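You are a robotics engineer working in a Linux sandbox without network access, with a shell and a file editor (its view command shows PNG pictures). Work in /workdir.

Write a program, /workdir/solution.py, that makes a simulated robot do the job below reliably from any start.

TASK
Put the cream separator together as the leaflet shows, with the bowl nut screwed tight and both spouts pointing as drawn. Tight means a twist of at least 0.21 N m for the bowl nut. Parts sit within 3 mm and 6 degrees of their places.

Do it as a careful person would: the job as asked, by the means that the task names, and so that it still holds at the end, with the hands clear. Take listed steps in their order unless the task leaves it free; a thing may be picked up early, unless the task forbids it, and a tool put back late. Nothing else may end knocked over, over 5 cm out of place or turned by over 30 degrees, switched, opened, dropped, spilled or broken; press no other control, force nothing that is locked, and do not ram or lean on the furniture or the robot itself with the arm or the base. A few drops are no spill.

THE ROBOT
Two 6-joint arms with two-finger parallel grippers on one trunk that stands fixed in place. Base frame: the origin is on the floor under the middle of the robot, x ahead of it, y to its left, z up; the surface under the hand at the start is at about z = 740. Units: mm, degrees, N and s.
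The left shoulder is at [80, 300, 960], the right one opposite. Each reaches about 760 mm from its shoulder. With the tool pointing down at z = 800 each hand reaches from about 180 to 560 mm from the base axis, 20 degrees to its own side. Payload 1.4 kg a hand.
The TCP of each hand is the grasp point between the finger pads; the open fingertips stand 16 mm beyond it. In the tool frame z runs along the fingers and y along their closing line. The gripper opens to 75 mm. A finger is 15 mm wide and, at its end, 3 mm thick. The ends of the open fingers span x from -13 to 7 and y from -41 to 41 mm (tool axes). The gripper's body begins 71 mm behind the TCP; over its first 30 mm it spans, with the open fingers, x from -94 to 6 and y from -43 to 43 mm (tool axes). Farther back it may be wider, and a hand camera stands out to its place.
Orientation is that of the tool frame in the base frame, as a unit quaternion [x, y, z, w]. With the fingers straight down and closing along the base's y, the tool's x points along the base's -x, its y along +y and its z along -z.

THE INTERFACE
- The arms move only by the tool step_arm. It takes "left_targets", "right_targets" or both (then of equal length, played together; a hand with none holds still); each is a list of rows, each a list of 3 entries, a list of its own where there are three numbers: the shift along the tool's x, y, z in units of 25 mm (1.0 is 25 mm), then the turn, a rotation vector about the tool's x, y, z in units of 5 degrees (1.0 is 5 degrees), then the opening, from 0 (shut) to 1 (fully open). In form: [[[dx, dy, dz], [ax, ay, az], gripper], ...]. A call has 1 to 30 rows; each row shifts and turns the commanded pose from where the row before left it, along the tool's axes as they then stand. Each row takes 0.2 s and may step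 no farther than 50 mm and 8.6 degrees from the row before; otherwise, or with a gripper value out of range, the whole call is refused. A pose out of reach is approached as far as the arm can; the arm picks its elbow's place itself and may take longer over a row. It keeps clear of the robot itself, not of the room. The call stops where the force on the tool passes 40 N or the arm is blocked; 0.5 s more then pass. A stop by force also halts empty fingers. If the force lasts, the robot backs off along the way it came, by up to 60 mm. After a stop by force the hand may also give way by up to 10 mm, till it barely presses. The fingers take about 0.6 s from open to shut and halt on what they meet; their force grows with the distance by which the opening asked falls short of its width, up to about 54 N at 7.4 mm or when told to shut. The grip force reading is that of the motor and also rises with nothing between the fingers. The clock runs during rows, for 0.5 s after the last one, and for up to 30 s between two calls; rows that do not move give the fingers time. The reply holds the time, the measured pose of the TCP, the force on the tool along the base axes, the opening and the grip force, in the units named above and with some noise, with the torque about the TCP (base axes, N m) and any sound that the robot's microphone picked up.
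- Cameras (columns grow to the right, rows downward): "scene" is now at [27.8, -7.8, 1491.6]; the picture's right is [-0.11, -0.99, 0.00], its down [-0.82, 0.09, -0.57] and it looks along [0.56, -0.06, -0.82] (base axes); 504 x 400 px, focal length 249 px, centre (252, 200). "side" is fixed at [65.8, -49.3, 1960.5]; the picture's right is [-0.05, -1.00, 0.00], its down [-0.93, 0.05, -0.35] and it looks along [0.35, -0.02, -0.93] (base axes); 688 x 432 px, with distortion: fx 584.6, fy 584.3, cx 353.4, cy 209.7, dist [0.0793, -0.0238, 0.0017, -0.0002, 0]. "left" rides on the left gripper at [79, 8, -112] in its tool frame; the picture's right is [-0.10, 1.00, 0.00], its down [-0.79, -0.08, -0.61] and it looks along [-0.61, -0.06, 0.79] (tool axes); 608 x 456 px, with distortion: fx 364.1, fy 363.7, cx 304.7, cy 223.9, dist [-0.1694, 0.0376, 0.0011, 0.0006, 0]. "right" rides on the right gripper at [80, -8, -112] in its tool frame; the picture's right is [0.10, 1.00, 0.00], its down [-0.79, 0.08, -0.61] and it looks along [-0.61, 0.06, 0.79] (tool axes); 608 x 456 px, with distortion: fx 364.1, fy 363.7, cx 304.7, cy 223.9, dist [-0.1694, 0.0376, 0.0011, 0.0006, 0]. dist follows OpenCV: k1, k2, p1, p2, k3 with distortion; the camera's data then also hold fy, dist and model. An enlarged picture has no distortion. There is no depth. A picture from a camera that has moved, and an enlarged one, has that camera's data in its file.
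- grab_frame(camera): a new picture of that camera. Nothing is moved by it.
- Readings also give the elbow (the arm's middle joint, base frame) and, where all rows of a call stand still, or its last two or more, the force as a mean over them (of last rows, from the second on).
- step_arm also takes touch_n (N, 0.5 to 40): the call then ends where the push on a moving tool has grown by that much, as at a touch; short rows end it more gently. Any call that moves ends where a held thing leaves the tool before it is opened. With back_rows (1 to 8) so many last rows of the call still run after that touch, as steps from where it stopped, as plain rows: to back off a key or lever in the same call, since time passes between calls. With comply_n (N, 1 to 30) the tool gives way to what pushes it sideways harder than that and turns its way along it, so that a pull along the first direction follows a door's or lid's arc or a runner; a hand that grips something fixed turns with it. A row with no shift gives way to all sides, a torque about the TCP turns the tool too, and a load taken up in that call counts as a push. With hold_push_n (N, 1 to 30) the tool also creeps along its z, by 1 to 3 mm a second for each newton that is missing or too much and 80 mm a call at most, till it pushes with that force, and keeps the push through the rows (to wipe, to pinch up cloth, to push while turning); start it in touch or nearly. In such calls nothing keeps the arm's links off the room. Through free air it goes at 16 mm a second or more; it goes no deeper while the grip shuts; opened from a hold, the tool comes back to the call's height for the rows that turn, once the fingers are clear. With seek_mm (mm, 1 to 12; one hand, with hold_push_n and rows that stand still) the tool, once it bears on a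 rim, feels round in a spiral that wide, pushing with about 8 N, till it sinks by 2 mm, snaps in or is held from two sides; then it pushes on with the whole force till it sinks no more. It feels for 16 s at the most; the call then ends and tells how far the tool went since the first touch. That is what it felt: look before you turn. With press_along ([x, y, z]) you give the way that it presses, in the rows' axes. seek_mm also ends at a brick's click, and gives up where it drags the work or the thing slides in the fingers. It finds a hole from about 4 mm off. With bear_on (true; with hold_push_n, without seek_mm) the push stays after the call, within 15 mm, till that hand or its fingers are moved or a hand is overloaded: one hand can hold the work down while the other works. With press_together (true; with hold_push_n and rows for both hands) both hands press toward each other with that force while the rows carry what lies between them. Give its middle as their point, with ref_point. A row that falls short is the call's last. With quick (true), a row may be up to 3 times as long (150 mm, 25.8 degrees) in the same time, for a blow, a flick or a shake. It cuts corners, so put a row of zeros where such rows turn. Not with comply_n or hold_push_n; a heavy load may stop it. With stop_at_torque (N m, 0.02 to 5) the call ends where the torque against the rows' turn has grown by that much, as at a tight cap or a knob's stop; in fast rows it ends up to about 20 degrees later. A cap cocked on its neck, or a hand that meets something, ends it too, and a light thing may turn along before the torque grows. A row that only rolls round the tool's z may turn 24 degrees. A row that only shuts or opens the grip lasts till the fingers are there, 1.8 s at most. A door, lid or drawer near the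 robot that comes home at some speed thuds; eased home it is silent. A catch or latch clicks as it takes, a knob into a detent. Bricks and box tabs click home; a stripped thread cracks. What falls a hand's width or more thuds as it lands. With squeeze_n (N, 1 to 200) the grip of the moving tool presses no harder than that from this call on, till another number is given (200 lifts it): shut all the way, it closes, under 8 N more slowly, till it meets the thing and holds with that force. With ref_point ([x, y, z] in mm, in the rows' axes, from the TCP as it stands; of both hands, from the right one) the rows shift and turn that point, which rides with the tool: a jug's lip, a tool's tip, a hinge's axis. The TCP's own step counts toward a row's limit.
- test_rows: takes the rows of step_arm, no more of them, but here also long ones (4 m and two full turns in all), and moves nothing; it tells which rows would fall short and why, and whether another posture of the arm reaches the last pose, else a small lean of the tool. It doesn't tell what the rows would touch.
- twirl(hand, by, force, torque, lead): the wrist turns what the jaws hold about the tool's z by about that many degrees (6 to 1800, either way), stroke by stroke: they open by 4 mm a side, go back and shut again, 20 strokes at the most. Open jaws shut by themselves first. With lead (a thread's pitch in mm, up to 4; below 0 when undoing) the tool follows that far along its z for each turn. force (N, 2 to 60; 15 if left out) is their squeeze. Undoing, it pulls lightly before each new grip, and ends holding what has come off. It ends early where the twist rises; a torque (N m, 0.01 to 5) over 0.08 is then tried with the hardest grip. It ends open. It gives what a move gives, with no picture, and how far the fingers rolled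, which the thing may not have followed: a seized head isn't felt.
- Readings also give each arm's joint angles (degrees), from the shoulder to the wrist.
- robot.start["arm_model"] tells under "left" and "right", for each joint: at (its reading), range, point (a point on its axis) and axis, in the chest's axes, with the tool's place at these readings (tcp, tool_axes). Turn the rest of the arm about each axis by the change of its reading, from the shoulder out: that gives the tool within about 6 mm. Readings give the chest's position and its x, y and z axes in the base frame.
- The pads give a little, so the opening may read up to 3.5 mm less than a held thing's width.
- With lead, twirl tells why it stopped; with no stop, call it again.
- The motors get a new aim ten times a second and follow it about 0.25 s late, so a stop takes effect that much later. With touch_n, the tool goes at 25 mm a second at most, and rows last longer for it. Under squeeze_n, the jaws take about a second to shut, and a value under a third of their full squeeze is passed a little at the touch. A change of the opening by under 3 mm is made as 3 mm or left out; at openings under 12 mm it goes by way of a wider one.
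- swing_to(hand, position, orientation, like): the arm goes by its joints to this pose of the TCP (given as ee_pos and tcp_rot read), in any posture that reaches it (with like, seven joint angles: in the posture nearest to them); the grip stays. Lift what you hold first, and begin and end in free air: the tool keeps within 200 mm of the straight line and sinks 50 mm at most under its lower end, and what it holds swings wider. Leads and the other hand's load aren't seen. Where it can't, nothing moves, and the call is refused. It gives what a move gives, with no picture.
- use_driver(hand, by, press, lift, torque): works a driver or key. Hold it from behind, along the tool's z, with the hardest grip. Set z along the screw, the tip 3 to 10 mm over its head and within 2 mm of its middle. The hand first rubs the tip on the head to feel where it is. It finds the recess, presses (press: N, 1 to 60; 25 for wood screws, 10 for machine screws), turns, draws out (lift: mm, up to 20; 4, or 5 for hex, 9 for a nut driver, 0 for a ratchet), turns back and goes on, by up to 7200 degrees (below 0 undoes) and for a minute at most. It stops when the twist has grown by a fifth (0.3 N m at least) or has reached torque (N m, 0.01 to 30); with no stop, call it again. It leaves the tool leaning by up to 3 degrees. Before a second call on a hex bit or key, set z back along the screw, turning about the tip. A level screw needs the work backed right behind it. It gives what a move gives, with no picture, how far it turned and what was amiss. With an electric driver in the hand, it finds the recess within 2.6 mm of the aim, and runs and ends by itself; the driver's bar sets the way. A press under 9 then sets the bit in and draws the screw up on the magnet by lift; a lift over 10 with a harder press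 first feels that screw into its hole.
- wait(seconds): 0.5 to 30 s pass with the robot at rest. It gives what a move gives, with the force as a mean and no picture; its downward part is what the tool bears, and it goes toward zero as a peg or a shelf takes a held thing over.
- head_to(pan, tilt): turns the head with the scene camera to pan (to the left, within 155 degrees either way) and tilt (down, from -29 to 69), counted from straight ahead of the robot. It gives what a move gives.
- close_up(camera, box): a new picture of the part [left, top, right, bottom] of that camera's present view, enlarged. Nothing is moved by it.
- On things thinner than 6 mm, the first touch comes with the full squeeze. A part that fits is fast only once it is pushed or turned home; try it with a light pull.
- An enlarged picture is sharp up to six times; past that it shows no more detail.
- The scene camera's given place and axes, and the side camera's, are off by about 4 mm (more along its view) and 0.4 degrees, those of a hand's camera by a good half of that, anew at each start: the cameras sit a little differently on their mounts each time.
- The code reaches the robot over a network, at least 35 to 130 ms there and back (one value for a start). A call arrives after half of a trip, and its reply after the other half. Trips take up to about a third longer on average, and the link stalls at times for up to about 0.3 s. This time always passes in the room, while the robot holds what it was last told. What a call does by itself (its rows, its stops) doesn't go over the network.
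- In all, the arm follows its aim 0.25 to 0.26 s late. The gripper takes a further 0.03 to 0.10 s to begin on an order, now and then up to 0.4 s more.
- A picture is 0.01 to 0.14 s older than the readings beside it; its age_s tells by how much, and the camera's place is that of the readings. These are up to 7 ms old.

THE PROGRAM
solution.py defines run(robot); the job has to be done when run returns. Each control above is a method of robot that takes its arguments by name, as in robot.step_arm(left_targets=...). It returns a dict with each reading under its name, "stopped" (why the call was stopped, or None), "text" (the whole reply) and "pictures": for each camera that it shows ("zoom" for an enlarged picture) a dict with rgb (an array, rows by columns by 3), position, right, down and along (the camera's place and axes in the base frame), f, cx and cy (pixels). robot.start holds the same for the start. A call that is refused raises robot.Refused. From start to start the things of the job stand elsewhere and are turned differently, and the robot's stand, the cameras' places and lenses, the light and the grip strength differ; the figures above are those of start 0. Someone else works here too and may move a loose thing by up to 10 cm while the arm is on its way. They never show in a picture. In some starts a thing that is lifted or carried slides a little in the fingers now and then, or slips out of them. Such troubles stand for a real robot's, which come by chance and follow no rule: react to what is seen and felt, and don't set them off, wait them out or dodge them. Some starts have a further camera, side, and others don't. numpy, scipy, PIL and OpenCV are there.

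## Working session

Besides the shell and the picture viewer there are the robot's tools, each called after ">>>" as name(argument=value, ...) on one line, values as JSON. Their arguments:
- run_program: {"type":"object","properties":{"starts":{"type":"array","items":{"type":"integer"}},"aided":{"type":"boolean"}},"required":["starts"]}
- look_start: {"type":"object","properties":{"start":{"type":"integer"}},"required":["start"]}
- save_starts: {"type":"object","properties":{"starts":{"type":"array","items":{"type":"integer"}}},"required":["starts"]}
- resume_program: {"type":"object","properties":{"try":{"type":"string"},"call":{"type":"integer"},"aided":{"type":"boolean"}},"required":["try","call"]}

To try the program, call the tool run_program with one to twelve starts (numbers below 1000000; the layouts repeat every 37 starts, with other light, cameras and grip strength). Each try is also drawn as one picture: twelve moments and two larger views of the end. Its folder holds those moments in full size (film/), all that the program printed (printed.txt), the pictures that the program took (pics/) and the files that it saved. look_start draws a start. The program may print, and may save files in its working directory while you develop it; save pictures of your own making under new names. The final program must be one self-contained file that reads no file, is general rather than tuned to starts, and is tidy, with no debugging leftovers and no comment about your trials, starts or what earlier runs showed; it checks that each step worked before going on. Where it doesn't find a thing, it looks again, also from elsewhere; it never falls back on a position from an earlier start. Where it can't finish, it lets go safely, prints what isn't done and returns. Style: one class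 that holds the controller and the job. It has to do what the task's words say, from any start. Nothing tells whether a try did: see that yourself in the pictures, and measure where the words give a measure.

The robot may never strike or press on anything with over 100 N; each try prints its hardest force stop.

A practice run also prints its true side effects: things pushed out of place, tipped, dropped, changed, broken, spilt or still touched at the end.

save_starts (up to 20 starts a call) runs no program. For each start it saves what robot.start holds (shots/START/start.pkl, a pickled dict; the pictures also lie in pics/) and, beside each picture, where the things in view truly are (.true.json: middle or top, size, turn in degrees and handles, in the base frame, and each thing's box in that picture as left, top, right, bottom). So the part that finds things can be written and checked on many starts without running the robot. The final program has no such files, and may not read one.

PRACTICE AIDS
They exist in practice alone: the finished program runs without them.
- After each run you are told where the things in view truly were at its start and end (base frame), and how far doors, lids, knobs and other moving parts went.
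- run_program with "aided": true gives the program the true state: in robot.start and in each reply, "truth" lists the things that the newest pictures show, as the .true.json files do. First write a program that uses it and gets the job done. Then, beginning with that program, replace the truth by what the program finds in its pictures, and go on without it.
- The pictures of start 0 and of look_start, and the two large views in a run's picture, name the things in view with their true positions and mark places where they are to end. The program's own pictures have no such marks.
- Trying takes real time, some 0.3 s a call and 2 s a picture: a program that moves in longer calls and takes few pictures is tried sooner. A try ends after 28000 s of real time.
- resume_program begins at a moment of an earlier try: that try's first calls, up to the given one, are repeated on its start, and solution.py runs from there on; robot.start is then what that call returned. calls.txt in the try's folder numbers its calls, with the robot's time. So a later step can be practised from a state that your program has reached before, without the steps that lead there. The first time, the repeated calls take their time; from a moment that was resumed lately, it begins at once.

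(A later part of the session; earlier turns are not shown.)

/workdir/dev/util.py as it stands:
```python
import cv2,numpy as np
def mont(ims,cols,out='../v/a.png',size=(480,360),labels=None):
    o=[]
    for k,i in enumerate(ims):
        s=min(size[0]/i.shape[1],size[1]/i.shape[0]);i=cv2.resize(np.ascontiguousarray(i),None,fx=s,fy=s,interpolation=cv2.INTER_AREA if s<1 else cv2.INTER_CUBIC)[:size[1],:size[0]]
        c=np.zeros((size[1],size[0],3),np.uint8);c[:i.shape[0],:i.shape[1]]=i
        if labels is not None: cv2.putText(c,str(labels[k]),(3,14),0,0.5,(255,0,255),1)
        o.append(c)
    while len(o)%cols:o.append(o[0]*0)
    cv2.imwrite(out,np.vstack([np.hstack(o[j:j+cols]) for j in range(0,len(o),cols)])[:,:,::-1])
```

```bash
cd /workdir && cat src/[a-z]_*.py > solution.py && python -m py_compile solution.py && cp solution.py dev/sol_047.py && rm -rf dev/src_047 && cp -r src dev/src_047 && wc solution.py && diff dev/sol_043.py solution.py
```

```text
  1981  12858 107069 solution.py
669c669
<         self.tried, self.inspected = [], []
---
>         self.tried, self.inspected, self.arrived, self.setbacks = [], [], False, 0
1313c1313
<     def free_spots(self, thing):
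---
>     def free_spots(self, thing, toppled=False):
1315c1315
<         if thing.kind == "disc" and lean(self.where(thing)) <= 40:
---
>         if thing.kind == "disc" and lean(self.where(thing)) <= 40 and not toppled:
1342a1343,1349
>     def resting_places(self, thing):
>         """The poses in which a held part may be set aside: upright, or else as it hangs in the fingers."""
>         yield from map(pose, self.free_spots(thing)[:8])
>         for foot in self.free_spots(thing, True)[:8]:
>             place = slanted(foot, bearing(foot - SHOULDER[thing.hand]), 25) @ placed(thing)
>             yield pose(foot - place[:3, 3] + depth(thing.form, place) * UP) @ place
> 
1345,1346c1352,1356
<         others = [] if self.on_axis(thing) else [(pose(foot), False) for foot in self.free_spots(thing)[:8]]
<         for (place, fitting), turn in product([(plan.place, plan.fitting)] + others, sorted(steps(180, 10), key=abs)):
---
>         aims = [(plan.place, plan.fitting)] if self.setbacks < 3 else []
>         foot = self.where(thing)[:3, 3] - spot(self.base)
>         if norm(foot[:2]) > 50 or self.setbacks and foot[2] > thing.way.stops[0]:
>             aims += [(place, False) for place in self.resting_places(thing)]
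>         for (place, fitting), turn in product(aims, sorted(steps(180, 10), key=abs)):
1448c1458
<         self.confirm(views, thing, landmarks, seat[2] + lowest - (2 if thing.kind == "disc" else 4))
---
>         self.confirm(views, thing, landmarks, seat[2] + lowest - (0.9 if thing.kind == "disc" else 4))
1501a1512
>         self.arrived, self.setbacks = self.on_axis(thing), 0
1526a1538,1539
>             if not plan.fitting or height < thing.way.stops[0] and min(norm((seen - place)[:2, 3]), (seen - place)[2, 3]) > 7:
>                 raise Trouble("it has been pushed aside")
1607a1621
>         self.arrived = True
1761c1775
<     def check_spouts(self):
---
>     def check_spouts(self, tolerance):
1762a1777
>         self.clear_hands()
1764,1765c1779,1780
<             for _ in range(4):
<                 if abs(self.measure_heading(spout)) < 3.5:
---
>             for count in range(4):
>                 if abs(self.measure_heading(spout)) < tolerance + 0.5 * count:
1867c1882
<         """Look for a part on the stack's axis, and then all over the table."""
---
>         """Look for a part all over the table, but first on the stack's axis if it may have got there."""
1870c1885,1886
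<         if self.tried and self.tried[-1].fitting:
---
>         if self.arrived and self.tried and self.tried[-1].fitting:
>             self.arrived = False
1883a1900
>         self.arrived = True
1903a1921,1924
>                 elif norm((self.where(thing)[:3, 3] - spot(self.base))[:2]) < 50:
>                     self.send(hand, [arm.angles])
>                     with suppress(Trouble):
>                         self.line(hand, raised(self.tool(hand), max(1, TABLE + thing.way.stops[0] + 5 - self.where(thing)[2, 3])), 6)
1929c1950
<                 trouble = error
---
>                 trouble, self.setbacks = error, self.setbacks + 1
1947c1968
<             for kind in PARTS:
---
>             for kind in PARTS[:-1]:
1949,1950c1970,1972
<             self.clear_hands()
<             self.check_spouts()
---
>             self.check_spouts(2.5)
>             self.install("plug")
>             self.check_spouts(3.5)
```

>>> run_program(starts=[114,115,116,117,118,119,120,121,122,123,124,125])

```text
start 114: the program ran to its end; ended at 1866 s after 1163 calls; force stops 0; side effects: none; picture: runs/047_start114/film.png
truly, at the start (base frame, mm): bowl bottom middle [646.0, -151.0, 780.0], turned -159.0 degrees; rubber ring middle [501.0, -327.0, 751.0], turned -57.0 degrees; distributor cone middle [585.0, -440.0, 759.0], turned -64.0 degrees; cone disc middle [303.0, -276.0, 768.0], turned -89.0 degrees; cone disc middle [305.0, -358.0, 768.0], turned -89.0 degrees; cone disc middle [307.0, -440.0, 768.0], turned -89.0 degrees; cone disc middle [310.0, -522.0, 768.0], turned -89.0 degrees; cone disc middle [385.0, -274.0, 768.0], turned -89.0 degrees; cone disc middle [387.0, -356.0, 768.0], turned -89.0 degrees; cone disc middle [391.0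, -520.0, 768.0], turned -89.0 degrees; necked disc middle [389.0, -438.0, 773.0], turned -89.0 degrees; bowl hood middle [610.0, -287.0, 769.0], turned 143.0 degrees; milk spout middle [564.0, 72.0, 769.0], turned 161.0 degrees; cream spout middle [315.0, 352.0, 757.0], turned 70.0 degrees; float chamber middle [348.0, 65.0, 761.0], turned -95.0 degrees; float middle [344.0, -46.0, 753.0], turned -100.0 degrees
truly, at the end (base frame, mm): bowl bottom middle [500.0, -120.0, 886.0], turned -158.0 degrees; rubber ring middle [500.0, -119.0, 853.0], turned 0.0 degrees; distributor cone middle [500.0, -120.0, 882.0], turned -40.0 degrees; cone disc middle [501.0, -119.0, 887.0], turned -121.0 degrees; cone disc middle [500.0, -119.0, 884.0], turned -48.0 degrees; cone disc middle [501.0, -120.0, 881.0], turned -94.0 degrees; cone disc middle [500.0, -119.0, 878.0], turned -40.0 degrees; cone disc middle [501.0, -119.0, 875.0], turned -80.0 degrees; cone disc middle [500.0, -120.0, 872.0], turned -110.0 degrees; cone disc middle [501.0, -120.0, 869.0], turned -50.0 degrees; necked disc middle [500.0, -119.0, 895.0], turned -62.0 degrees; bowl hood middle [500.0, -119.0, 884.0], turned 154.0 degrees; milk spout middle [500.0, -87.0, 874.0], turned 90.0 degrees; cream spout middle [501.0, -153.0, 914.0], turned -90.0 degrees; float chamber middle [501.0, -120.0, 945.0], turned -125.0 degrees; float middle [501.0, -121.0, 947.0], turned -117.0 degrees
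The separator is put together.

start 115: the program ran to its end; ended at 1793 s after 1047 calls; force stops 0; side effects: none; picture: runs/047_start115/film.png
truly, at the start (base frame, mm): bowl bottom middle [479.0, -233.0, 780.0], turned -71.0 degrees; rubber ring middle [391.0, -325.0, 751.0], turned -91.0 degrees; distributor cone middle [418.0, -431.0, 759.0], turned -53.0 degrees; cone disc middle [222.0, -243.0, 768.0], turned -95.0 degrees; cone disc middle [215.0, -325.0, 768.0], turned -95.0 degrees; cone disc middle [208.0, -406.0, 768.0], turned -95.0 degrees; cone disc middle [202.0, -488.0, 768.0], turned -95.0 degrees; cone disc middle [304.0, -250.0, 768.0], turned -95.0 degrees; cone disc middle [297.0, -332.0, 768.0], turned -95.0 degrees; cone disc middle [283.0, -495.0, 768.0], turned -95.0 degrees; necked disc middle [290.0, -413.0, 773.0], turned -95.0 degrees; bowl hood middle [536.0, -350.0, 769.0], turned 15.0 degrees; milk spout middle [631.0, 60.0, 769.0], turned 5.0 degrees; cream spout middle [224.0, 304.0, 757.0], turned -57.0 degrees; float chamber middle [351.0, 74.0, 761.0], turned 62.0 degrees; float middle [229.0, -73.0, 753.0], turned -106.0 degrees
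truly, at the end (base frame, mm): bowl bottom middle [400.0, -70.0, 886.0], turned -37.0 degrees; rubber ring middle [401.0, -70.0, 853.0], turned 4.0 degrees; distributor cone middle [400.0, -71.0, 882.0], turned -7.0 degrees; cone disc middle [400.0, -70.0, 878.0], turned -12.0 degrees; cone disc middle [400.0, -71.0, 881.0], turned -128.0 degrees; cone disc middle [400.0, -71.0, 884.0], turned -8.0 degrees; cone disc middle [400.0, -70.0, 887.0], turned -58.0 degrees; cone disc middle [401.0, -71.0, 869.0], turned -78.0 degrees; cone disc middle [400.0, -71.0, 872.0], turned -69.0 degrees; cone disc middle [400.0, -71.0, 875.0], turned -27.0 degrees; necked disc middle [400.0, -71.0, 895.0], turned -58.0 degrees; bowl hood middle [400.0, -71.0, 884.0], turned 53.0 degrees; milk spout middle [399.0, -37.0, 874.0], turned 89.0 degrees; cream spout middle [400.0, -103.0, 914.0], turned -89.0 degrees; float chamber middle [400.0, -70.0, 945.0], turned 52.0 degrees; float middle [400.0, -69.0, 947.0], turned -156.0 degrees
The separator is put together.

start 116: the program ran to its end; ended at 1744 s after 1046 calls; force stops 0; side effects: none; picture: runs/047_start116/film.png
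truly, at the start (base frame, mm): bowl bottom middle [638.0, -75.0, 780.0], turned -14.0 degrees; rubber ring middle [500.0, -243.0, 751.0], turned -76.0 degrees; distributor cone middle [594.0, -237.0, 759.0], turned -39.0 degrees; cone disc middle [261.0, -195.0, 768.0], turned -83.0 degrees; cone disc middle [271.0, -276.0, 768.0], turned -83.0 degrees; cone disc middle [280.0, -357.0, 768.0], turned -83.0 degrees; cone disc middle [290.0, -439.0, 768.0], turned -83.0 degrees; cone disc middle [342.0, -185.0, 768.0], turned -83.0 degrees; cone disc middle [352.0, -266.0, 768.0], turned -83.0 degrees; cone disc middle [371.0, -429.0, 768.0], turned -83.0 degrees; necked disc middle [361.0, -348.0, 773.0], turned -83.0 degrees; bowl hood middle [545.0, -138.0, 769.0], turned 172.0 degrees; milk spout middle [577.0, 221.0, 769.0], turned 93.0 degrees; cream spout middle [331.0, 378.0, 757.0], turned -154.0 degrees; float chamber middle [280.0, 188.0, 761.0], turned -173.0 degrees; float middle [313.0, 60.0, 753.0], turned 174.0 degrees
truly, at the end (base frame, mm): bowl bottom middle [450.0, 30.0, 886.0], turned 24.0 degrees; rubber ring middle [451.0, 30.0, 853.0], turned -3.0 degrees; distributor cone middle [450.0, 30.0, 882.0], turned -21.0 degrees; cone disc middle [449.0, 30.0, 887.0], turned -53.0 degrees; cone disc middle [450.0, 29.0, 884.0], turned -46.0 degrees; cone disc middle [449.0, 30.0, 881.0], turned -113.0 degrees; cone disc middle [450.0, 30.0, 878.0], turned -64.0 degrees; cone disc middle [450.0, 29.0, 875.0], turned -63.0 degrees; cone disc middle [450.0, 29.0, 872.0], turned -82.0 degrees; cone disc middle [449.0, 30.0, 869.0], turned -25.0 degrees; necked disc middle [450.0, 30.0, 895.0], turned -34.0 degrees; bowl hood middle [450.0, 31.0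, 884.0], turned -67.0 degrees; milk spout middle [451.0, 62.0, 874.0], turned 89.0 degrees; cream spout middle [451.0, -4.0, 914.0], turned -89.0 degrees; float chamber middle [451.0, 30.0, 945.0], turned 159.0 degrees; float middle [451.0, 29.0, 947.0], turned -166.0 degrees
The separator is put together.

start 117: the program ran to its end; ended at 2125 s after 1236 calls; force stops 0; side effects: none; picture: runs/047_start117/film.png
truly, at the start (base frame, mm): bowl bottom middle [479.0, -128.0, 780.0], turned -88.0 degrees; rubber ring middle [511.0, -258.0, 751.0], turned -83.0 degrees; distributor cone middle [465.0, -354.0, 759.0], turned -122.0 degrees; cone disc middle [279.0, -112.0, 768.0], turned -96.0 degrees; cone disc middle [270.0, -194.0, 768.0], turned -96.0 degrees; cone disc middle [261.0, -275.0, 768.0], turned -96.0 degrees; cone disc middle [253.0, -357.0, 768.0], turned -96.0 degrees; cone disc middle [361.0, -121.0, 768.0], turned -96.0 degrees; cone disc middle [352.0, -202.0, 768.0], turned -96.0 degrees; cone disc middle [334.0, -365.0, 768.0], turned -96.0 degrees; necked disc middle [343.0, -284.0, 773.0], turned -96.0 degrees; bowl hood middle [592.0, -49.0, 769.0], turned -104.0 degrees; milk spout middle [563.0, 195.0, 769.0], turned 20.0 degrees; cream spout middle [363.0, 529.0, 757.0], turned 91.0 degrees; float chamber middle [326.0, 203.0, 761.0], turned 111.0 degrees; float middle [404.0, 339.0, 753.0], turned -155.0 degrees
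truly, at the end (base frame, mm): bowl bottom middle [450.0, 30.0, 886.0], turned -37.0 degrees; rubber ring middle [450.0, 30.0, 853.0], turned -157.0 degrees; distributor cone middle [451.0, 30.0, 882.0], turned -116.0 degrees; cone disc middle [450.0, 30.0, 878.0], turned -112.0 degrees; cone disc middle [451.0, 30.0, 881.0], turned -71.0 degrees; cone disc middle [451.0, 30.0, 884.0], turned -146.0 degrees; cone disc middle [450.0, 30.0, 887.0], turned -16.0 degrees; cone disc middle [451.0, 31.0, 869.0], turned -80.0 degrees; cone disc middle [451.0, 30.0, 872.0], turned -86.0 degrees; cone disc middle [451.0, 30.0, 875.0], turned -41.0 degrees; necked disc middle [450.0, 30.0, 895.0], turned -33.0 degrees; bowl hood middle [450.0, 30.0, 884.0], turned 11.0 degrees; milk spout middle [451.0, 62.0, 874.0], turned 89.0 degrees; cream spout middle [451.0, -3.0, 914.0], turned -90.0 degrees; float chamber middle [450.0, 31.0, 945.0], turned 109.0 degrees; float middle [450.0, 30.0, 947.0], turned 164.0 degrees
The separator is put together.

start 118: the program ran to its end; ended at 1847 s after 1089 calls; force stops 0; side effects: none; picture: runs/047_start118/film.png
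truly, at the start (base frame, mm): bowl bottom middle [529.0, -243.0, 780.0], turned -6.0 degrees; rubber ring middle [405.0, -309.0, 751.0], turned -89.0 degrees; distributor cone middle [425.0, -191.0, 759.0], turned -79.0 degrees; cone disc middle [243.0, -234.0, 768.0], turned -90.0 degrees; cone disc middle [244.0, -316.0, 768.0], turned -90.0 degrees; cone disc middle [245.0, -398.0, 768.0], turned -90.0 degrees; cone disc middle [245.0, -480.0, 768.0], turned -90.0 degrees; cone disc middle [325.0, -234.0, 768.0], turned -90.0 degrees; cone disc middle [326.0, -316.0, 768.0], turned -90.0 degrees; cone disc middle [327.0, -480.0, 768.0], turned -90.0 degrees; necked disc middle [327.0, -398.0, 773.0], turned -90.0 degrees; bowl hood middle [520.0, -362.0, 769.0], turned -140.0 degrees; milk spout middle [515.0, 95.0, 769.0], turned -23.0 degrees; cream spout middle [264.0, 386.0, 757.0], turned -89.0 degrees; float chamber middle [318.0, 182.0, 761.0], turned 173.0 degrees; float middle [266.0, -42.0, 753.0], turned 161.0 degrees
truly, at the end (base frame, mm): bowl bottom middle [400.0, -70.0, 886.0], turned 23.0 degrees; rubber ring middle [401.0, -70.0, 853.0], turned 6.0 degrees; distributor cone middle [399.0, -70.0, 882.0], turned -70.0 degrees; cone disc middle [400.0, -70.0, 887.0], turned -79.0 degrees; cone disc middle [400.0, -69.0, 884.0], turned -86.0 degrees; cone disc middle [399.0, -70.0, 881.0], turned -115.0 degrees; cone disc middle [399.0, -70.0, 878.0], turned -1.0 degrees; cone disc middle [400.0, -70.0, 875.0], turned -82.0 degrees; cone disc middle [400.0, -70.0, 872.0], turned -66.0 degrees; cone disc middle [399.0, -70.0, 869.0], turned -30.0 degrees; necked disc middle [400.0, -71.0, 895.0], turned -47.0 degrees; bowl hood middle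 [400.0, -70.0, 884.0], turned -111.0 degrees; milk spout middle [399.0, -37.0, 874.0], turned 90.0 degrees; cream spout middle [399.0, -103.0, 914.0], turned -91.0 degrees; float chamber middle [399.0, -70.0, 945.0], turned 141.0 degrees; float middle [400.0, -70.0, 947.0], turned 139.0 degrees
The separator is put together.

start 119: the program ran to its end; ended at 1871 s after 1164 calls; force stops 0; side effects: none; picture: runs/047_start119/film.png
truly, at the start (base frame, mm): bowl bottom middle [666.0, -173.0, 780.0], turned -24.0 degrees; rubber ring middle [542.0, -421.0, 751.0], turned -79.0 degrees; distributor cone middle [475.0, -545.0, 759.0], turned -59.0 degrees; cone disc middle [305.0, -317.0, 768.0], turned -89.0 degrees; cone disc middle [306.0, -399.0, 768.0], turned -89.0 degrees; cone disc middle [307.0, -481.0, 768.0], turned -89.0 degrees; cone disc middle [309.0, -563.0, 768.0], turned -89.0 degrees; cone disc middle [386.0, -316.0, 768.0], turned -89.0 degrees; cone disc middle [388.0, -398.0, 768.0], turned -89.0 degrees; cone disc middle [391.0, -562.0, 768.0], turned -89.0 degrees; necked disc middle [389.0, -480.0, 773.0], turned -89.0 degrees; bowl hood middle [556.0, -270.0, 769.0], turned -93.0 degrees; milk spout middle [680.0, -4.0, 769.0], turned -148.0 degrees; cream spout middle [340.0, 323.0, 757.0], turned 95.0 degrees; float chamber middle [309.0, 112.0, 761.0], turned -137.0 degrees; float middle [356.0, -65.0, 753.0], turned 111.0 degrees
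truly, at the end (base frame, mm): bowl bottom middle [500.0, -120.0, 886.0], turned -37.0 degrees; rubber ring middle [499.0, -120.0, 853.0], turned -13.0 degrees; distributor cone middle [500.0, -120.0, 882.0], turned -18.0 degrees; cone disc middle [499.0, -121.0, 887.0], turned -93.0 degrees; cone disc middle [499.0, -121.0, 884.0], turned -45.0 degrees; cone disc middle [499.0, -120.0, 881.0], turned -102.0 degrees; cone disc middle [501.0, -120.0, 878.0], turned -29.0 degrees; cone disc middle [499.0, -120.0, 875.0], turned -81.0 degrees; cone disc middle [500.0, -120.0, 872.0], turned -99.0 degrees; cone disc middle [501.0, -120.0, 869.0], turned -41.0 degrees; necked disc middle [499.0, -120.0, 895.0], turned -64.0 degrees; bowl hood middle [499.0, -120.0, 884.0], turned 131.0 degrees; milk spout middle [500.0, -87.0, 874.0], turned 89.0 degrees; cream spout middle [500.0, -153.0, 914.0], turned -90.0 degrees; float chamber middle [500.0, -120.0, 945.0], turned 180.0 degrees; float middle [501.0, -120.0, 947.0], turned 90.0 degrees
The separator is put together.

start 120: the program ran to its end; ended at 1679 s after 1046 calls; force stops 0; side effects: none; picture: runs/047_start120/film.png
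truly, at the start (base frame, mm): bowl bottom middle [468.0, -62.0, 780.0], turned -88.0 degrees; rubber ring middle [476.0, -161.0, 751.0], turned -118.0 degrees; distributor cone middle [530.0, -272.0, 759.0], turned -110.0 degrees; cone disc middle [257.0, -123.0, 768.0], turned -92.0 degrees; cone disc middle [255.0, -205.0, 768.0], turned -92.0 degrees; cone disc middle [252.0, -287.0, 768.0], turned -92.0 degrees; cone disc middle [250.0, -369.0, 768.0], turned -92.0 degrees; cone disc middle [339.0, -125.0, 768.0], turned -92.0 degrees; cone disc middle [337.0, -207.0, 768.0], turned -92.0 degrees; cone disc middle [332.0, -371.0, 768.0], turned -92.0 degrees; necked disc middle [334.0, -289.0, 773.0], turned -92.0 degrees; bowl hood middle [570.0, -84.0, 769.0], turned -3.0 degrees; milk spout middle [587.0, 249.0, 769.0], turned -1.0 degrees; cream spout middle [302.0, 451.0, 757.0], turned -80.0 degrees; float chamber middle [322.0, 250.0, 761.0], turned -66.0 degrees; float middle [267.0, 11.0, 753.0], turned -93.0 degrees
truly, at the end (base frame, mm): bowl bottom middle [450.0, 80.0, 886.0], turned -97.0 degrees; rubber ring middle [450.0, 79.0, 853.0], turned -154.0 degrees; distributor cone middle [450.0, 81.0, 882.0], turned -82.0 degrees; cone disc middle [450.0, 80.0, 878.0], turned -74.0 degrees; cone disc middle [450.0, 81.0, 881.0], turned -65.0 degrees; cone disc middle [450.0, 81.0, 884.0], turned -144.0 degrees; cone disc middle [450.0, 80.0, 887.0], turned -124.0 degrees; cone disc middle [450.0, 81.0, 869.0], turned -83.0 degrees; cone disc middle [450.0, 81.0, 872.0], turned -31.0 degrees; cone disc middle [450.0, 81.0, 875.0], turned -15.0 degrees; necked disc middle [450.0, 80.0, 895.0], turned -110.0 degrees; bowl hood middle [451.0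, 80.0, 884.0], turned -2.0 degrees; milk spout middle [451.0, 112.0, 874.0], turned 89.0 degrees; cream spout middle [450.0, 47.0, 914.0], turned -90.0 degrees; float chamber middle [450.0, 81.0, 945.0], turned -67.0 degrees; float middle [451.0, 82.0, 947.0], turned -63.0 degrees
The separator is put together.

start 121: the program ran to its end; ended at 4061 s after 1976 calls; force stops 0; side effects: none; picture: runs/047_start121/film.png
truly, at the start (base frame, mm): bowl bottom middle [458.0, 176.0, 780.0], turned -104.0 degrees; rubber ring middle [443.0, -166.0, 751.0], turned -107.0 degrees; distributor cone middle [512.0, -304.0, 759.0], turned 136.0 degrees; cone disc middle [254.0, -142.0, 768.0], turned -87.0 degrees; cone disc middle [258.0, -223.0, 768.0], turned -87.0 degrees; cone disc middle [261.0, -305.0, 768.0], turned -87.0 degrees; cone disc middle [265.0, -387.0, 768.0], turned -87.0 degrees; cone disc middle [336.0, -138.0, 768.0], turned -87.0 degrees; cone disc middle [340.0, -220.0, 768.0], turned -87.0 degrees; cone disc middle [347.0, -384.0, 768.0], turned -87.0 degrees; necked disc middle [343.0, -302.0, 773.0], turned -87.0 degrees; bowl hood middle [587.0, -81.0, 769.0], turned -91.0 degrees; milk spout middle [654.0, 161.0, 769.0], turned 34.0 degrees; cream spout middle [261.0, 430.0, 757.0], turned -101.0 degrees; float chamber middle [300.0, 244.0, 761.0], turned -80.0 degrees; float middle [283.0, 28.0, 753.0], turned 43.0 degrees
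truly, at the end (base frame, mm): bowl bottom middle [450.0, 30.0, 886.0], turned -90.0 degrees; rubber ring middle [451.0, 30.0, 853.0], turned -140.0 degrees; distributor cone middle [450.0, 30.0, 882.0], turned 175.0 degrees; cone disc middle [449.0, 30.0, 887.0], turned -58.0 degrees; cone disc middle [450.0, 30.0, 884.0], turned -54.0 degrees; cone disc middle [450.0, 29.0, 881.0], turned -130.0 degrees; cone disc middle [451.0, 30.0, 878.0], turned 140.0 degrees; cone disc middle [450.0, 30.0, 875.0], turned -62.0 degrees; cone disc middle [450.0, 29.0, 872.0], turned -33.0 degrees; cone disc middle [451.0, 29.0, 869.0], turned -39.0 degrees; necked disc middle [450.0, 30.0, 895.0], turned -38.0 degrees; bowl hood middle [451.0, 30.0, 884.0], turned -69.0 degrees; milk spout middle [455.0, 62.0, 874.0], turned 81.0 degrees; cream spout middle [444.0, -4.0, 914.0], turned -97.0 degrees; float chamber middle [449.0, 26.0, 947.0], turned -73.0 degrees; float middle [447.0, 28.0, 949.0], turned 32.0 degrees
Stopped: plug: there is no way to grip it. Not done: plug, the last check of the spouts

start 122: the program ran to its end; ended at 1707 s after 1004 calls; force stops 0; side effects: none; picture: runs/047_start122/film.png
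truly, at the start (base frame, mm): bowl bottom middle [471.0, -123.0, 780.0], turned 65.0 degrees; rubber ring middle [463.0, -272.0, 751.0], turned -107.0 degrees; distributor cone middle [539.0, -422.0, 759.0], turned -6.0 degrees; cone disc middle [255.0, -164.0, 768.0], turned -91.0 degrees; cone disc middle [254.0, -246.0, 768.0], turned -91.0 degrees; cone disc middle [253.0, -328.0, 768.0], turned -91.0 degrees; cone disc middle [252.0, -410.0, 768.0], turned -91.0 degrees; cone disc middle [337.0, -165.0, 768.0], turned -91.0 degrees; cone disc middle [336.0, -247.0, 768.0], turned -91.0 degrees; cone disc middle [334.0, -411.0, 768.0], turned -91.0 degrees; necked disc middle [335.0, -329.0, 773.0], turned -91.0 degrees; bowl hood middle [601.0, -324.0, 769.0], turned -120.0 degrees; milk spout middle [585.0, 229.0, 769.0], turned -5.0 degrees; cream spout middle [306.0, 531.0, 757.0], turned 97.0 degrees; float chamber middle [387.0, 208.0, 761.0], turned -2.0 degrees; float middle [311.0, 34.0, 753.0], turned 87.0 degrees
truly, at the end (base frame, mm): bowl bottom middle [450.0, 30.0, 886.0], turned 83.0 degrees; rubber ring middle [450.0, 29.0, 853.0], turned -135.0 degrees; distributor cone middle [450.0, 30.0, 882.0], turned 30.0 degrees; cone disc middle [450.0, 31.0, 878.0], turned -73.0 degrees; cone disc middle [450.0, 30.0, 881.0], turned -73.0 degrees; cone disc middle [450.0, 31.0, 884.0], turned -133.0 degrees; cone disc middle [450.0, 31.0, 887.0], turned -103.0 degrees; cone disc middle [450.0, 31.0, 869.0], turned -72.0 degrees; cone disc middle [450.0, 30.0, 872.0], turned -43.0 degrees; cone disc middle [450.0, 31.0, 875.0], turned -43.0 degrees; necked disc middle [450.0, 31.0, 895.0], turned -107.0 degrees; bowl hood middle [450.0, 30.0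, 884.0], turned -106.0 degrees; milk spout middle [450.0, 62.0, 874.0], turned 90.0 degrees; cream spout middle [450.0, -4.0, 914.0], turned -89.0 degrees; float chamber middle [449.0, 30.0, 945.0], turned -16.0 degrees; float middle [451.0, 31.0, 947.0], turned 107.0 degrees
The separator is put together.

start 123: the program ran to its end; ended at 1708 s after 986 calls; force stops 0; side effects: none; picture: runs/047_start123/film.png
truly, at the start (base frame, mm): bowl bottom middle [559.0, -222.0, 780.0], turned 127.0 degrees; rubber ring middle [468.0, -385.0, 751.0], turned -91.0 degrees; distributor cone middle [547.0, -446.0, 759.0], turned 173.0 degrees; cone disc middle [291.0, -256.0, 768.0], turned -91.0 degrees; cone disc middle [289.0, -338.0, 768.0], turned -91.0 degrees; cone disc middle [287.0, -420.0, 768.0], turned -91.0 degrees; cone disc middle [285.0, -502.0, 768.0], turned -91.0 degrees; cone disc middle [373.0, -258.0, 768.0], turned -91.0 degrees; cone disc middle [371.0, -340.0, 768.0], turned -91.0 degrees; cone disc middle [367.0, -504.0, 768.0], turned -91.0 degrees; necked disc middle [369.0, -422.0, 773.0], turned -91.0 degrees; bowl hood middle [584.0, -359.0, 769.0], turned 42.0 degrees; milk spout middle [508.0, 78.0, 769.0], turned 9.0 degrees; cream spout middle [373.0, 281.0, 757.0], turned 173.0 degrees; float chamber middle [308.0, 43.0, 761.0], turned 170.0 degrees; float middle [279.0, -152.0, 753.0], turned -98.0 degrees
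truly, at the end (base frame, mm): bowl bottom middle [450.0, -120.0, 886.0], turned 143.0 degrees; distributor cone middle [450.0, -121.0, 882.0], turned -159.0 degrees; cone disc middle [449.0, -121.0, 878.0], turned -103.0 degrees; cone disc middle [450.0, -120.0, 881.0], turned -44.0 degrees; cone disc middle [450.0, -121.0, 884.0], turned -104.0 degrees; cone disc middle [451.0, -120.0, 887.0], turned -35.0 degrees; cone disc middle [450.0, -121.0, 869.0], turned -84.0 degrees; cone disc middle [450.0, -121.0, 872.0], turned -94.0 degrees; cone disc middle [451.0, -121.0, 875.0], turned -43.0 degrees; necked disc middle [450.0, -120.0, 895.0], turned -65.0 degrees; bowl hood middle [450.0, -120.0, 884.0], turned 58.0 degrees; milk spout middle [450.0, -88.0, 874.0], turned 90.0 degrees; cream spout middle [450.0, -153.0, 914.0], turned -90.0 degrees; float chamber middle [450.0, -121.0, 945.0], turned 149.0 degrees; float middle [451.0, -119.0, 947.0], turned -118.0 degrees; milk tank middle [450.0, -121.0, 1002.0], turned 36.0 degrees
The separator is put together.

start 124: the program ran to its end; ended at 2030 s after 1219 calls; force stops 0; side effects: none; picture: runs/047_start124/film.png
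truly, at the start (base frame, mm): bowl bottom middle [639.0, -30.0, 780.0], turned 165.0 degrees; rubber ring middle [576.0, -223.0, 751.0], turned -99.0 degrees; distributor cone middle [481.0, -237.0, 759.0], turned -124.0 degrees; cone disc middle [274.0, -127.0, 768.0], turned -90.0 degrees; cone disc middle [274.0, -209.0, 768.0], turned -90.0 degrees; cone disc middle [274.0, -291.0, 768.0], turned -90.0 degrees; cone disc middle [274.0, -373.0, 768.0], turned -90.0 degrees; cone disc middle [356.0, -128.0, 768.0], turned -90.0 degrees; cone disc middle [356.0, -210.0, 768.0], turned -90.0 degrees; cone disc middle [356.0, -374.0, 768.0], turned -90.0 degrees; necked disc middle [356.0, -292.0, 773.0], turned -90.0 degrees; bowl hood middle [451.0, -372.0, 769.0], turned 99.0 degrees; milk spout middle [618.0, 244.0, 769.0], turned 8.0 degrees; cream spout middle [311.0, 433.0, 757.0], turned -104.0 degrees; float chamber middle [384.0, 217.0, 761.0], turned 120.0 degrees; float middle [295.0, 71.0, 753.0], turned 175.0 degrees
truly, at the end (base frame, mm): bowl bottom middle [450.0, 30.0, 886.0], turned -157.0 degrees; rubber ring middle [450.0, 29.0, 853.0], turned -140.0 degrees; distributor cone middle [450.0, 29.0, 882.0], turned -106.0 degrees; cone disc middle [451.0, 30.0, 878.0], turned -75.0 degrees; cone disc middle [450.0, 30.0, 881.0], turned -69.0 degrees; cone disc middle [450.0, 29.0, 884.0], turned -138.0 degrees; cone disc middle [450.0, 29.0, 887.0], turned 23.0 degrees; cone disc middle [450.0, 29.0, 869.0], turned -82.0 degrees; cone disc middle [449.0, 30.0, 872.0], turned -45.0 degrees; cone disc middle [450.0, 30.0, 875.0], turned -39.0 degrees; necked disc middle [451.0, 30.0, 895.0], turned -105.0 degrees; bowl hood middle [449.0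, 29.0, 884.0], turned -1.0 degrees; milk spout middle [450.0, 63.0, 874.0], turned 90.0 degrees; cream spout middle [449.0, -3.0, 914.0], turned -90.0 degrees; float chamber middle [450.0, 30.0, 945.0], turned 101.0 degrees; float middle [450.0, 31.0, 947.0], turned -165.0 degrees
The separator is put together.

start 125: the program ran to its end; ended at 1716 s after 999 calls; force stops 0; side effects: none; picture: runs/047_start125/film.png
truly, at the start (base frame, mm): bowl bottom middle [609.0, -213.0, 780.0], turned 137.0 degrees; rubber ring middle [504.0, -339.0, 751.0], turned -70.0 degrees; distributor cone middle [535.0, -546.0, 759.0], turned 34.0 degrees; cone disc middle [327.0, -237.0, 768.0], turned -90.0 degrees; cone disc middle [327.0, -319.0, 768.0], turned -90.0 degrees; cone disc middle [327.0, -401.0, 768.0], turned -90.0 degrees; cone disc middle [327.0, -483.0, 768.0], turned -90.0 degrees; cone disc middle [409.0, -237.0, 768.0], turned -90.0 degrees; cone disc middle [409.0, -319.0, 768.0], turned -90.0 degrees; cone disc middle [409.0, -483.0, 768.0], turned -90.0 degrees; necked disc middle [409.0, -401.0, 773.0], turned -90.0 degrees; bowl hood middle [628.0, -341.0, 769.0], turned -80.0 degrees; milk spout middle [619.0, 124.0, 769.0], turned 22.0 degrees; cream spout middle [341.0, 301.0, 757.0], turned 158.0 degrees; float chamber middle [328.0, 89.0, 761.0], turned -115.0 degrees; float middle [266.0, -92.0, 753.0], turned -46.0 degrees
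truly, at the end (base frame, mm): bowl bottom middle [500.0, -70.0, 886.0], turned 144.0 degrees; rubber ring middle [500.0, -70.0, 853.0], turned 33.0 degrees; distributor cone middle [500.0, -70.0, 882.0], turned 73.0 degrees; cone disc middle [500.0, -70.0, 878.0], turned -91.0 degrees; cone disc middle [500.0, -69.0, 881.0], turned -42.0 degrees; cone disc middle [500.0, -69.0, 884.0], turned -91.0 degrees; cone disc middle [499.0, -69.0, 887.0], turned -43.0 degrees; cone disc middle [500.0, -69.0, 869.0], turned -80.0 degrees; cone disc middle [500.0, -70.0, 872.0], turned -85.0 degrees; cone disc middle [500.0, -70.0, 875.0], turned -51.0 degrees; necked disc middle [500.0, -69.0, 895.0], turned -42.0 degrees; bowl hood middle [499.0, -70.0, 884.0], turned -56.0 degrees; milk spout middle [500.0, -38.0, 874.0], turned 91.0 degrees; cream spout middle [501.0, -103.0, 914.0], turned -89.0 degrees; float chamber middle [501.0, -70.0, 945.0], turned -147.0 degrees; float middle [502.0, -69.0, 947.0], turned -86.0 degrees
The separator is put together.
```

```bash
cd /workdir/dev && cat endm.py && python endm.py 047 && for d in ../runs/047_*; do echo $d $(grep -c grab_frame $d/calls.txt) $(grep -c twirl $d/calls.txt); done; ls ../runs/047_start121 ../runs/047_start121/film; cat ../runs/047_start121/printed.txt | tail -5
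```

```text
import cv2,glob,sys,re
from util import mont
ims=[];lab=[]
for d in sorted(glob.glob('/workdir/runs/%s_start*'%sys.argv[1])):
    f=sorted(glob.glob(d+'/pics/*.png'),key=lambda f:int(re.findall(r'(\d+)_[a-z]+\.png',f)[0]))
    for g in f[-2:]:ims.append(cv2.imread(g)[...,::-1] if g==f[-1] else cv2.imread(g)[::-1,::-1,::-1]);lab.append(d[-2:])
mont(ims,6,size=(300,236),labels=lab)
../runs/047_start114 26 0
../runs/047_start115 25 0
../runs/047_start116 25 0
../runs/047_start117 29 0
../runs/047_start118 27 0
../runs/047_start119 25 0
../runs/047_start120 25 0
../runs/047_start121 69 0
../runs/047_start122 25 0
../runs/047_start123 25 0
../runs/047_start124 26 0
../runs/047_start125 25 0
../runs/047_start121:
calls.txt
film
film.png
pics
printed.txt
solution.py

../runs/047_start121/film:
00_0s.png
01_103s.png
02_250s.png
03_505s.png
04_917s.png
05_1259s.png
06_1924s.png
07_2500s.png
08_3016s.png
09_3407s.png
10_3789s.png
11_4061s.png
Stopped: plug: there is no way to grip it. Not done: plug, the last check of the spouts
```

View /workdir/v/a.png

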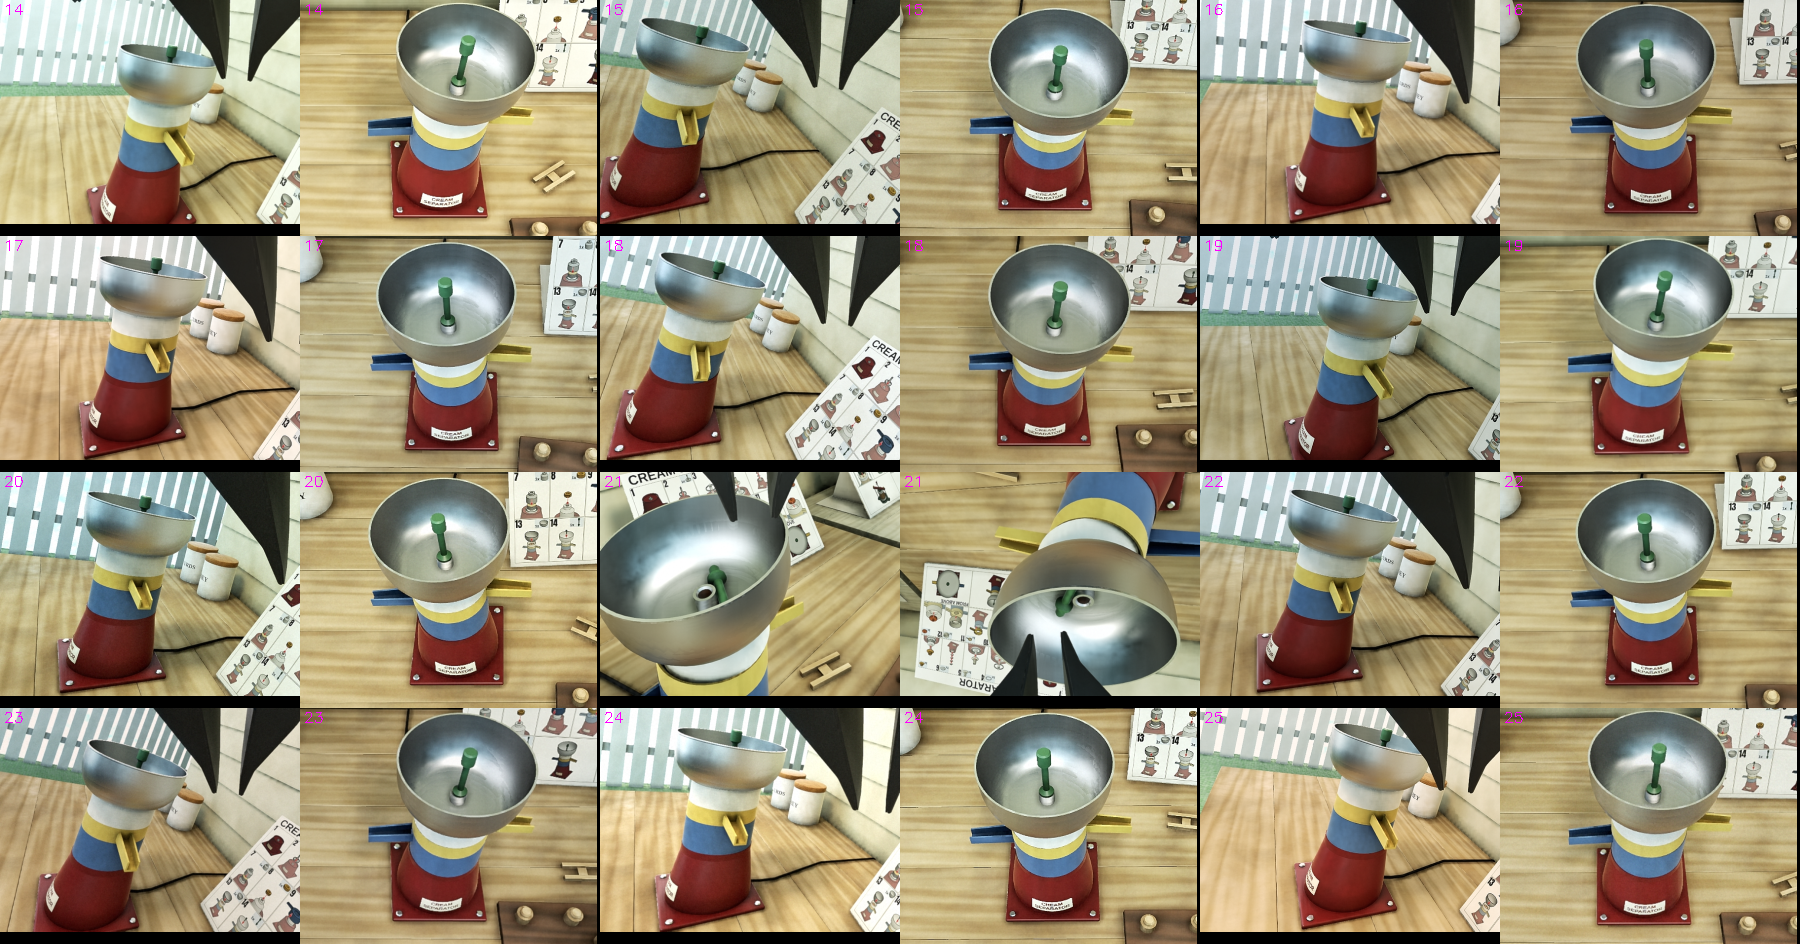

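View /workdir/runs/047_start121/film.png

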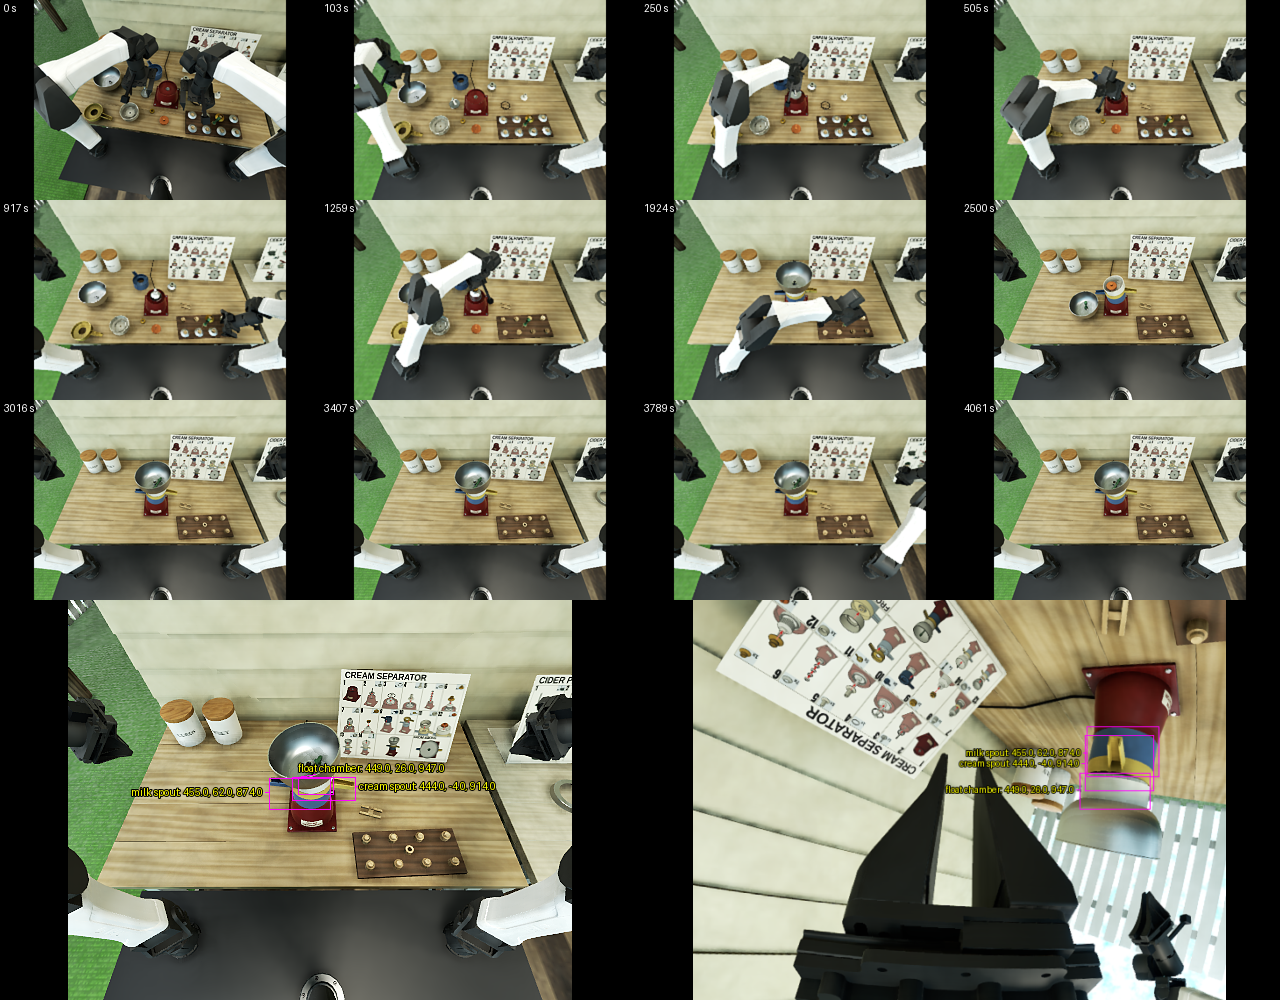

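```bash
cd /workdir/runs/047_start121 && head -3 calls.txt | cut -c1-220; awk '{print}' calls.txt | cut -c1-150 | grep -n -E "hold_push|touch_n|squeeze|grab_frame|seek" | tail -90 | head -60; ls pics | wc -l; ls pics | grep png | sort -n | tail -150 | tr '\n' ' '
```

```text
1 4.2 s step_arm
2 5.4 s step_arm
3 9.7 s step_arm
6:6 12.2 s grab_frame
16:16 46.5 s grab_frame
18:18 52.0 s grab_frame
20:20 57.4 s grab_frame
23:23 67.0 s grab_frame
25:25 75.7 s grab_frame
27:27 83.8 s grab_frame
29:29 89.7 s grab_frame
31:31 96.7 s grab_frame
33:33 103.0 s grab_frame
35:35 109.0 s grab_frame
37:37 117.3 s grab_frame
39:39 122.5 s grab_frame
41:41 131.9 s grab_frame
43:43 137.0 s grab_frame
45:45 141.1 s grab_frame
47:47 147.0 s grab_frame
49:49 153.8 s grab_frame
52:52 163.8 s grab_frame
54:54 168.0 s grab_frame
56:56 174.0 s grab_frame
58:58 181.8 s grab_frame
60:60 188.0 s grab_frame
62:62 193.6 s grab_frame
64:64 199.8 s grab_frame
368:368 622.6 s grab_frame
415:415 730.6 s grab_frame
448:448 813.5 s grab_frame
1300:1300 2074.1 s grab_frame
1531:1531 2500.2 s grab_frame
1785:1785 2875.3 s grab_frame
1802:1802 2946.1 s grab_frame
1819:1819 3015.8 s grab_frame
1829:1829 3045.2 s grab_frame
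1832:1832 3066.8 s grab_frame
1834:1834 3084.0 s grab_frame
1836:1836 3110.3 s grab_frame
1838:1838 3133.0 s grab_frame
1840:1840 3148.6 s grab_frame
1842:1842 3165.2 s grab_frame
1844:1844 3191.8 s grab_frame
1847:1847 3228.1 s grab_frame
1849:1849 3243.0 s grab_frame
1852:1852 3274.4 s grab_frame
1855:1855 3296.1 s grab_frame
1857:1857 3323.8 s grab_frame
1859:1859 3346.2 s grab_frame
1861:1861 3363.9 s grab_frame
1863:1863 3381.9 s grab_frame
1868:1868 3407.3 s grab_frame
1885:1885 3477.0 s grab_frame
1912:1912 3587.8 s grab_frame
1927:1927 3633.2 s grab_frame
1930:1930 3652.8 s grab_frame
1932:1932 3671.6 s grab_frame
1934:1934 3700.3 s grab_frame
1936:1936 3729.3 s grab_frame
1938:1938 3746.6 s grab_frame
1940:1940 3763.4 s grab_frame
1942:1942 3788.7 s grab_frame
1116
1718_zoom.png 1719_zoom.png 1739_zoom.png 1740_zoom.png 1741_zoom.png 1745_zoom.png 1746_zoom.png 1747_zoom.png 1765_zoom.png 1766_zoom.png 1767_zoom.png 1774_zoom.png 1775_zoom.png 1776_zoom.png 1783_zoom.png 1784_zoom.png 1785_zoom.png 1791_zoom.png 1792_zoom.png 1793_zoom.png 1799_zoom.png 1800_zoom.png 1801_zoom.png 1805_zoom.png 1806_zoom.png 1807_zoom.png 1813_zoom.png 1814_zoom.png 1815_zoom.png 1822_zoom.png 1823_zoom.png 1824_zoom.png 1830_zoom.png 1831_zoom.png 1832_zoom.png 1841_zoom.png 1846_zoom.png 1847_zoom.png 1848_zoom.png 1849_scene.png 1850_zoom.png 1851_zoom.png 1852_zoom.png 1853_zoom.png 1854_zoom.png 1855_zoom.png 1856_zoom.png 1857_zoom.png 1859_zoom.png 1861_zoom.png 1866_scene.png 1867_zoom.png 1868_zoom.png 1869_zoom.png 1870_zoom.png 1871_zoom.png 1872_zoom.png 1873_zoom.png 1874_zoom.png 1876_zoom.png 1878_zoom.png 1883_scene.png 1884_zoom.png 1885_zoom.png 1886_zoom.png 1887_zoom.png 1888_zoom.png 1889_zoom.png 1890_zoom.png 1891_zoom.png 1893_right.png 1896_right.png 1898_right.png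 1900_right.png 1902_right.png 1904_right.png 1906_right.png 1909_right.png 1912_left.png 1914_left.png 1917_left.png 1920_left.png 1922_left.png 1924_left.png 1927_left.png 1929_left.png 1931_zoom.png 1932_zoom.png 1933_zoom.png 1934_scene.png 1935_zoom.png 1936_zoom.png 1937_zoom.png 1938_zoom.png 1939_zoom.png 1940_zoom.png 1941_zoom.png 1942_zoom.png 1944_zoom.png 1946_zoom.png 1951_scene.png 1952_zoom.png 1953_zoom.png 1954_zoom.png 1955_zoom.png 1956_zoom.png 1957_zoom.png 1958_zoom.png 1959_zoom.png 1961_zoom.png 1963_zoom.png 1965_zoom.png 1978_scene.png 1979_zoom.png 1980_zoom.png 1981_zoom.png 1982_zoom.png 1983_zoom.png 1984_zoom.png 1985_zoom.png 1986_zoom.png 1988_zoom.png 1990_zoom.png 1993_right.png 1996_right.png 1998_right.png 2000_right.png 2002_right.png 2004_right.png 2006_right.png 2009_right.png 2012_left.png 2014_left.png 2017_left.png 2020_left.png 2022_left.png 2024_left.png 2026_left.png 2028_left.png 2031_scene.png 2032_zoom.png 2033_zoom.png 2034_zoom.png 2035_zoom.png 2036_zoom.png 2037_zoom.png 2038_zoom.png 2039_zoom.png 2041_zoom.png 2043_zoom.png 
```

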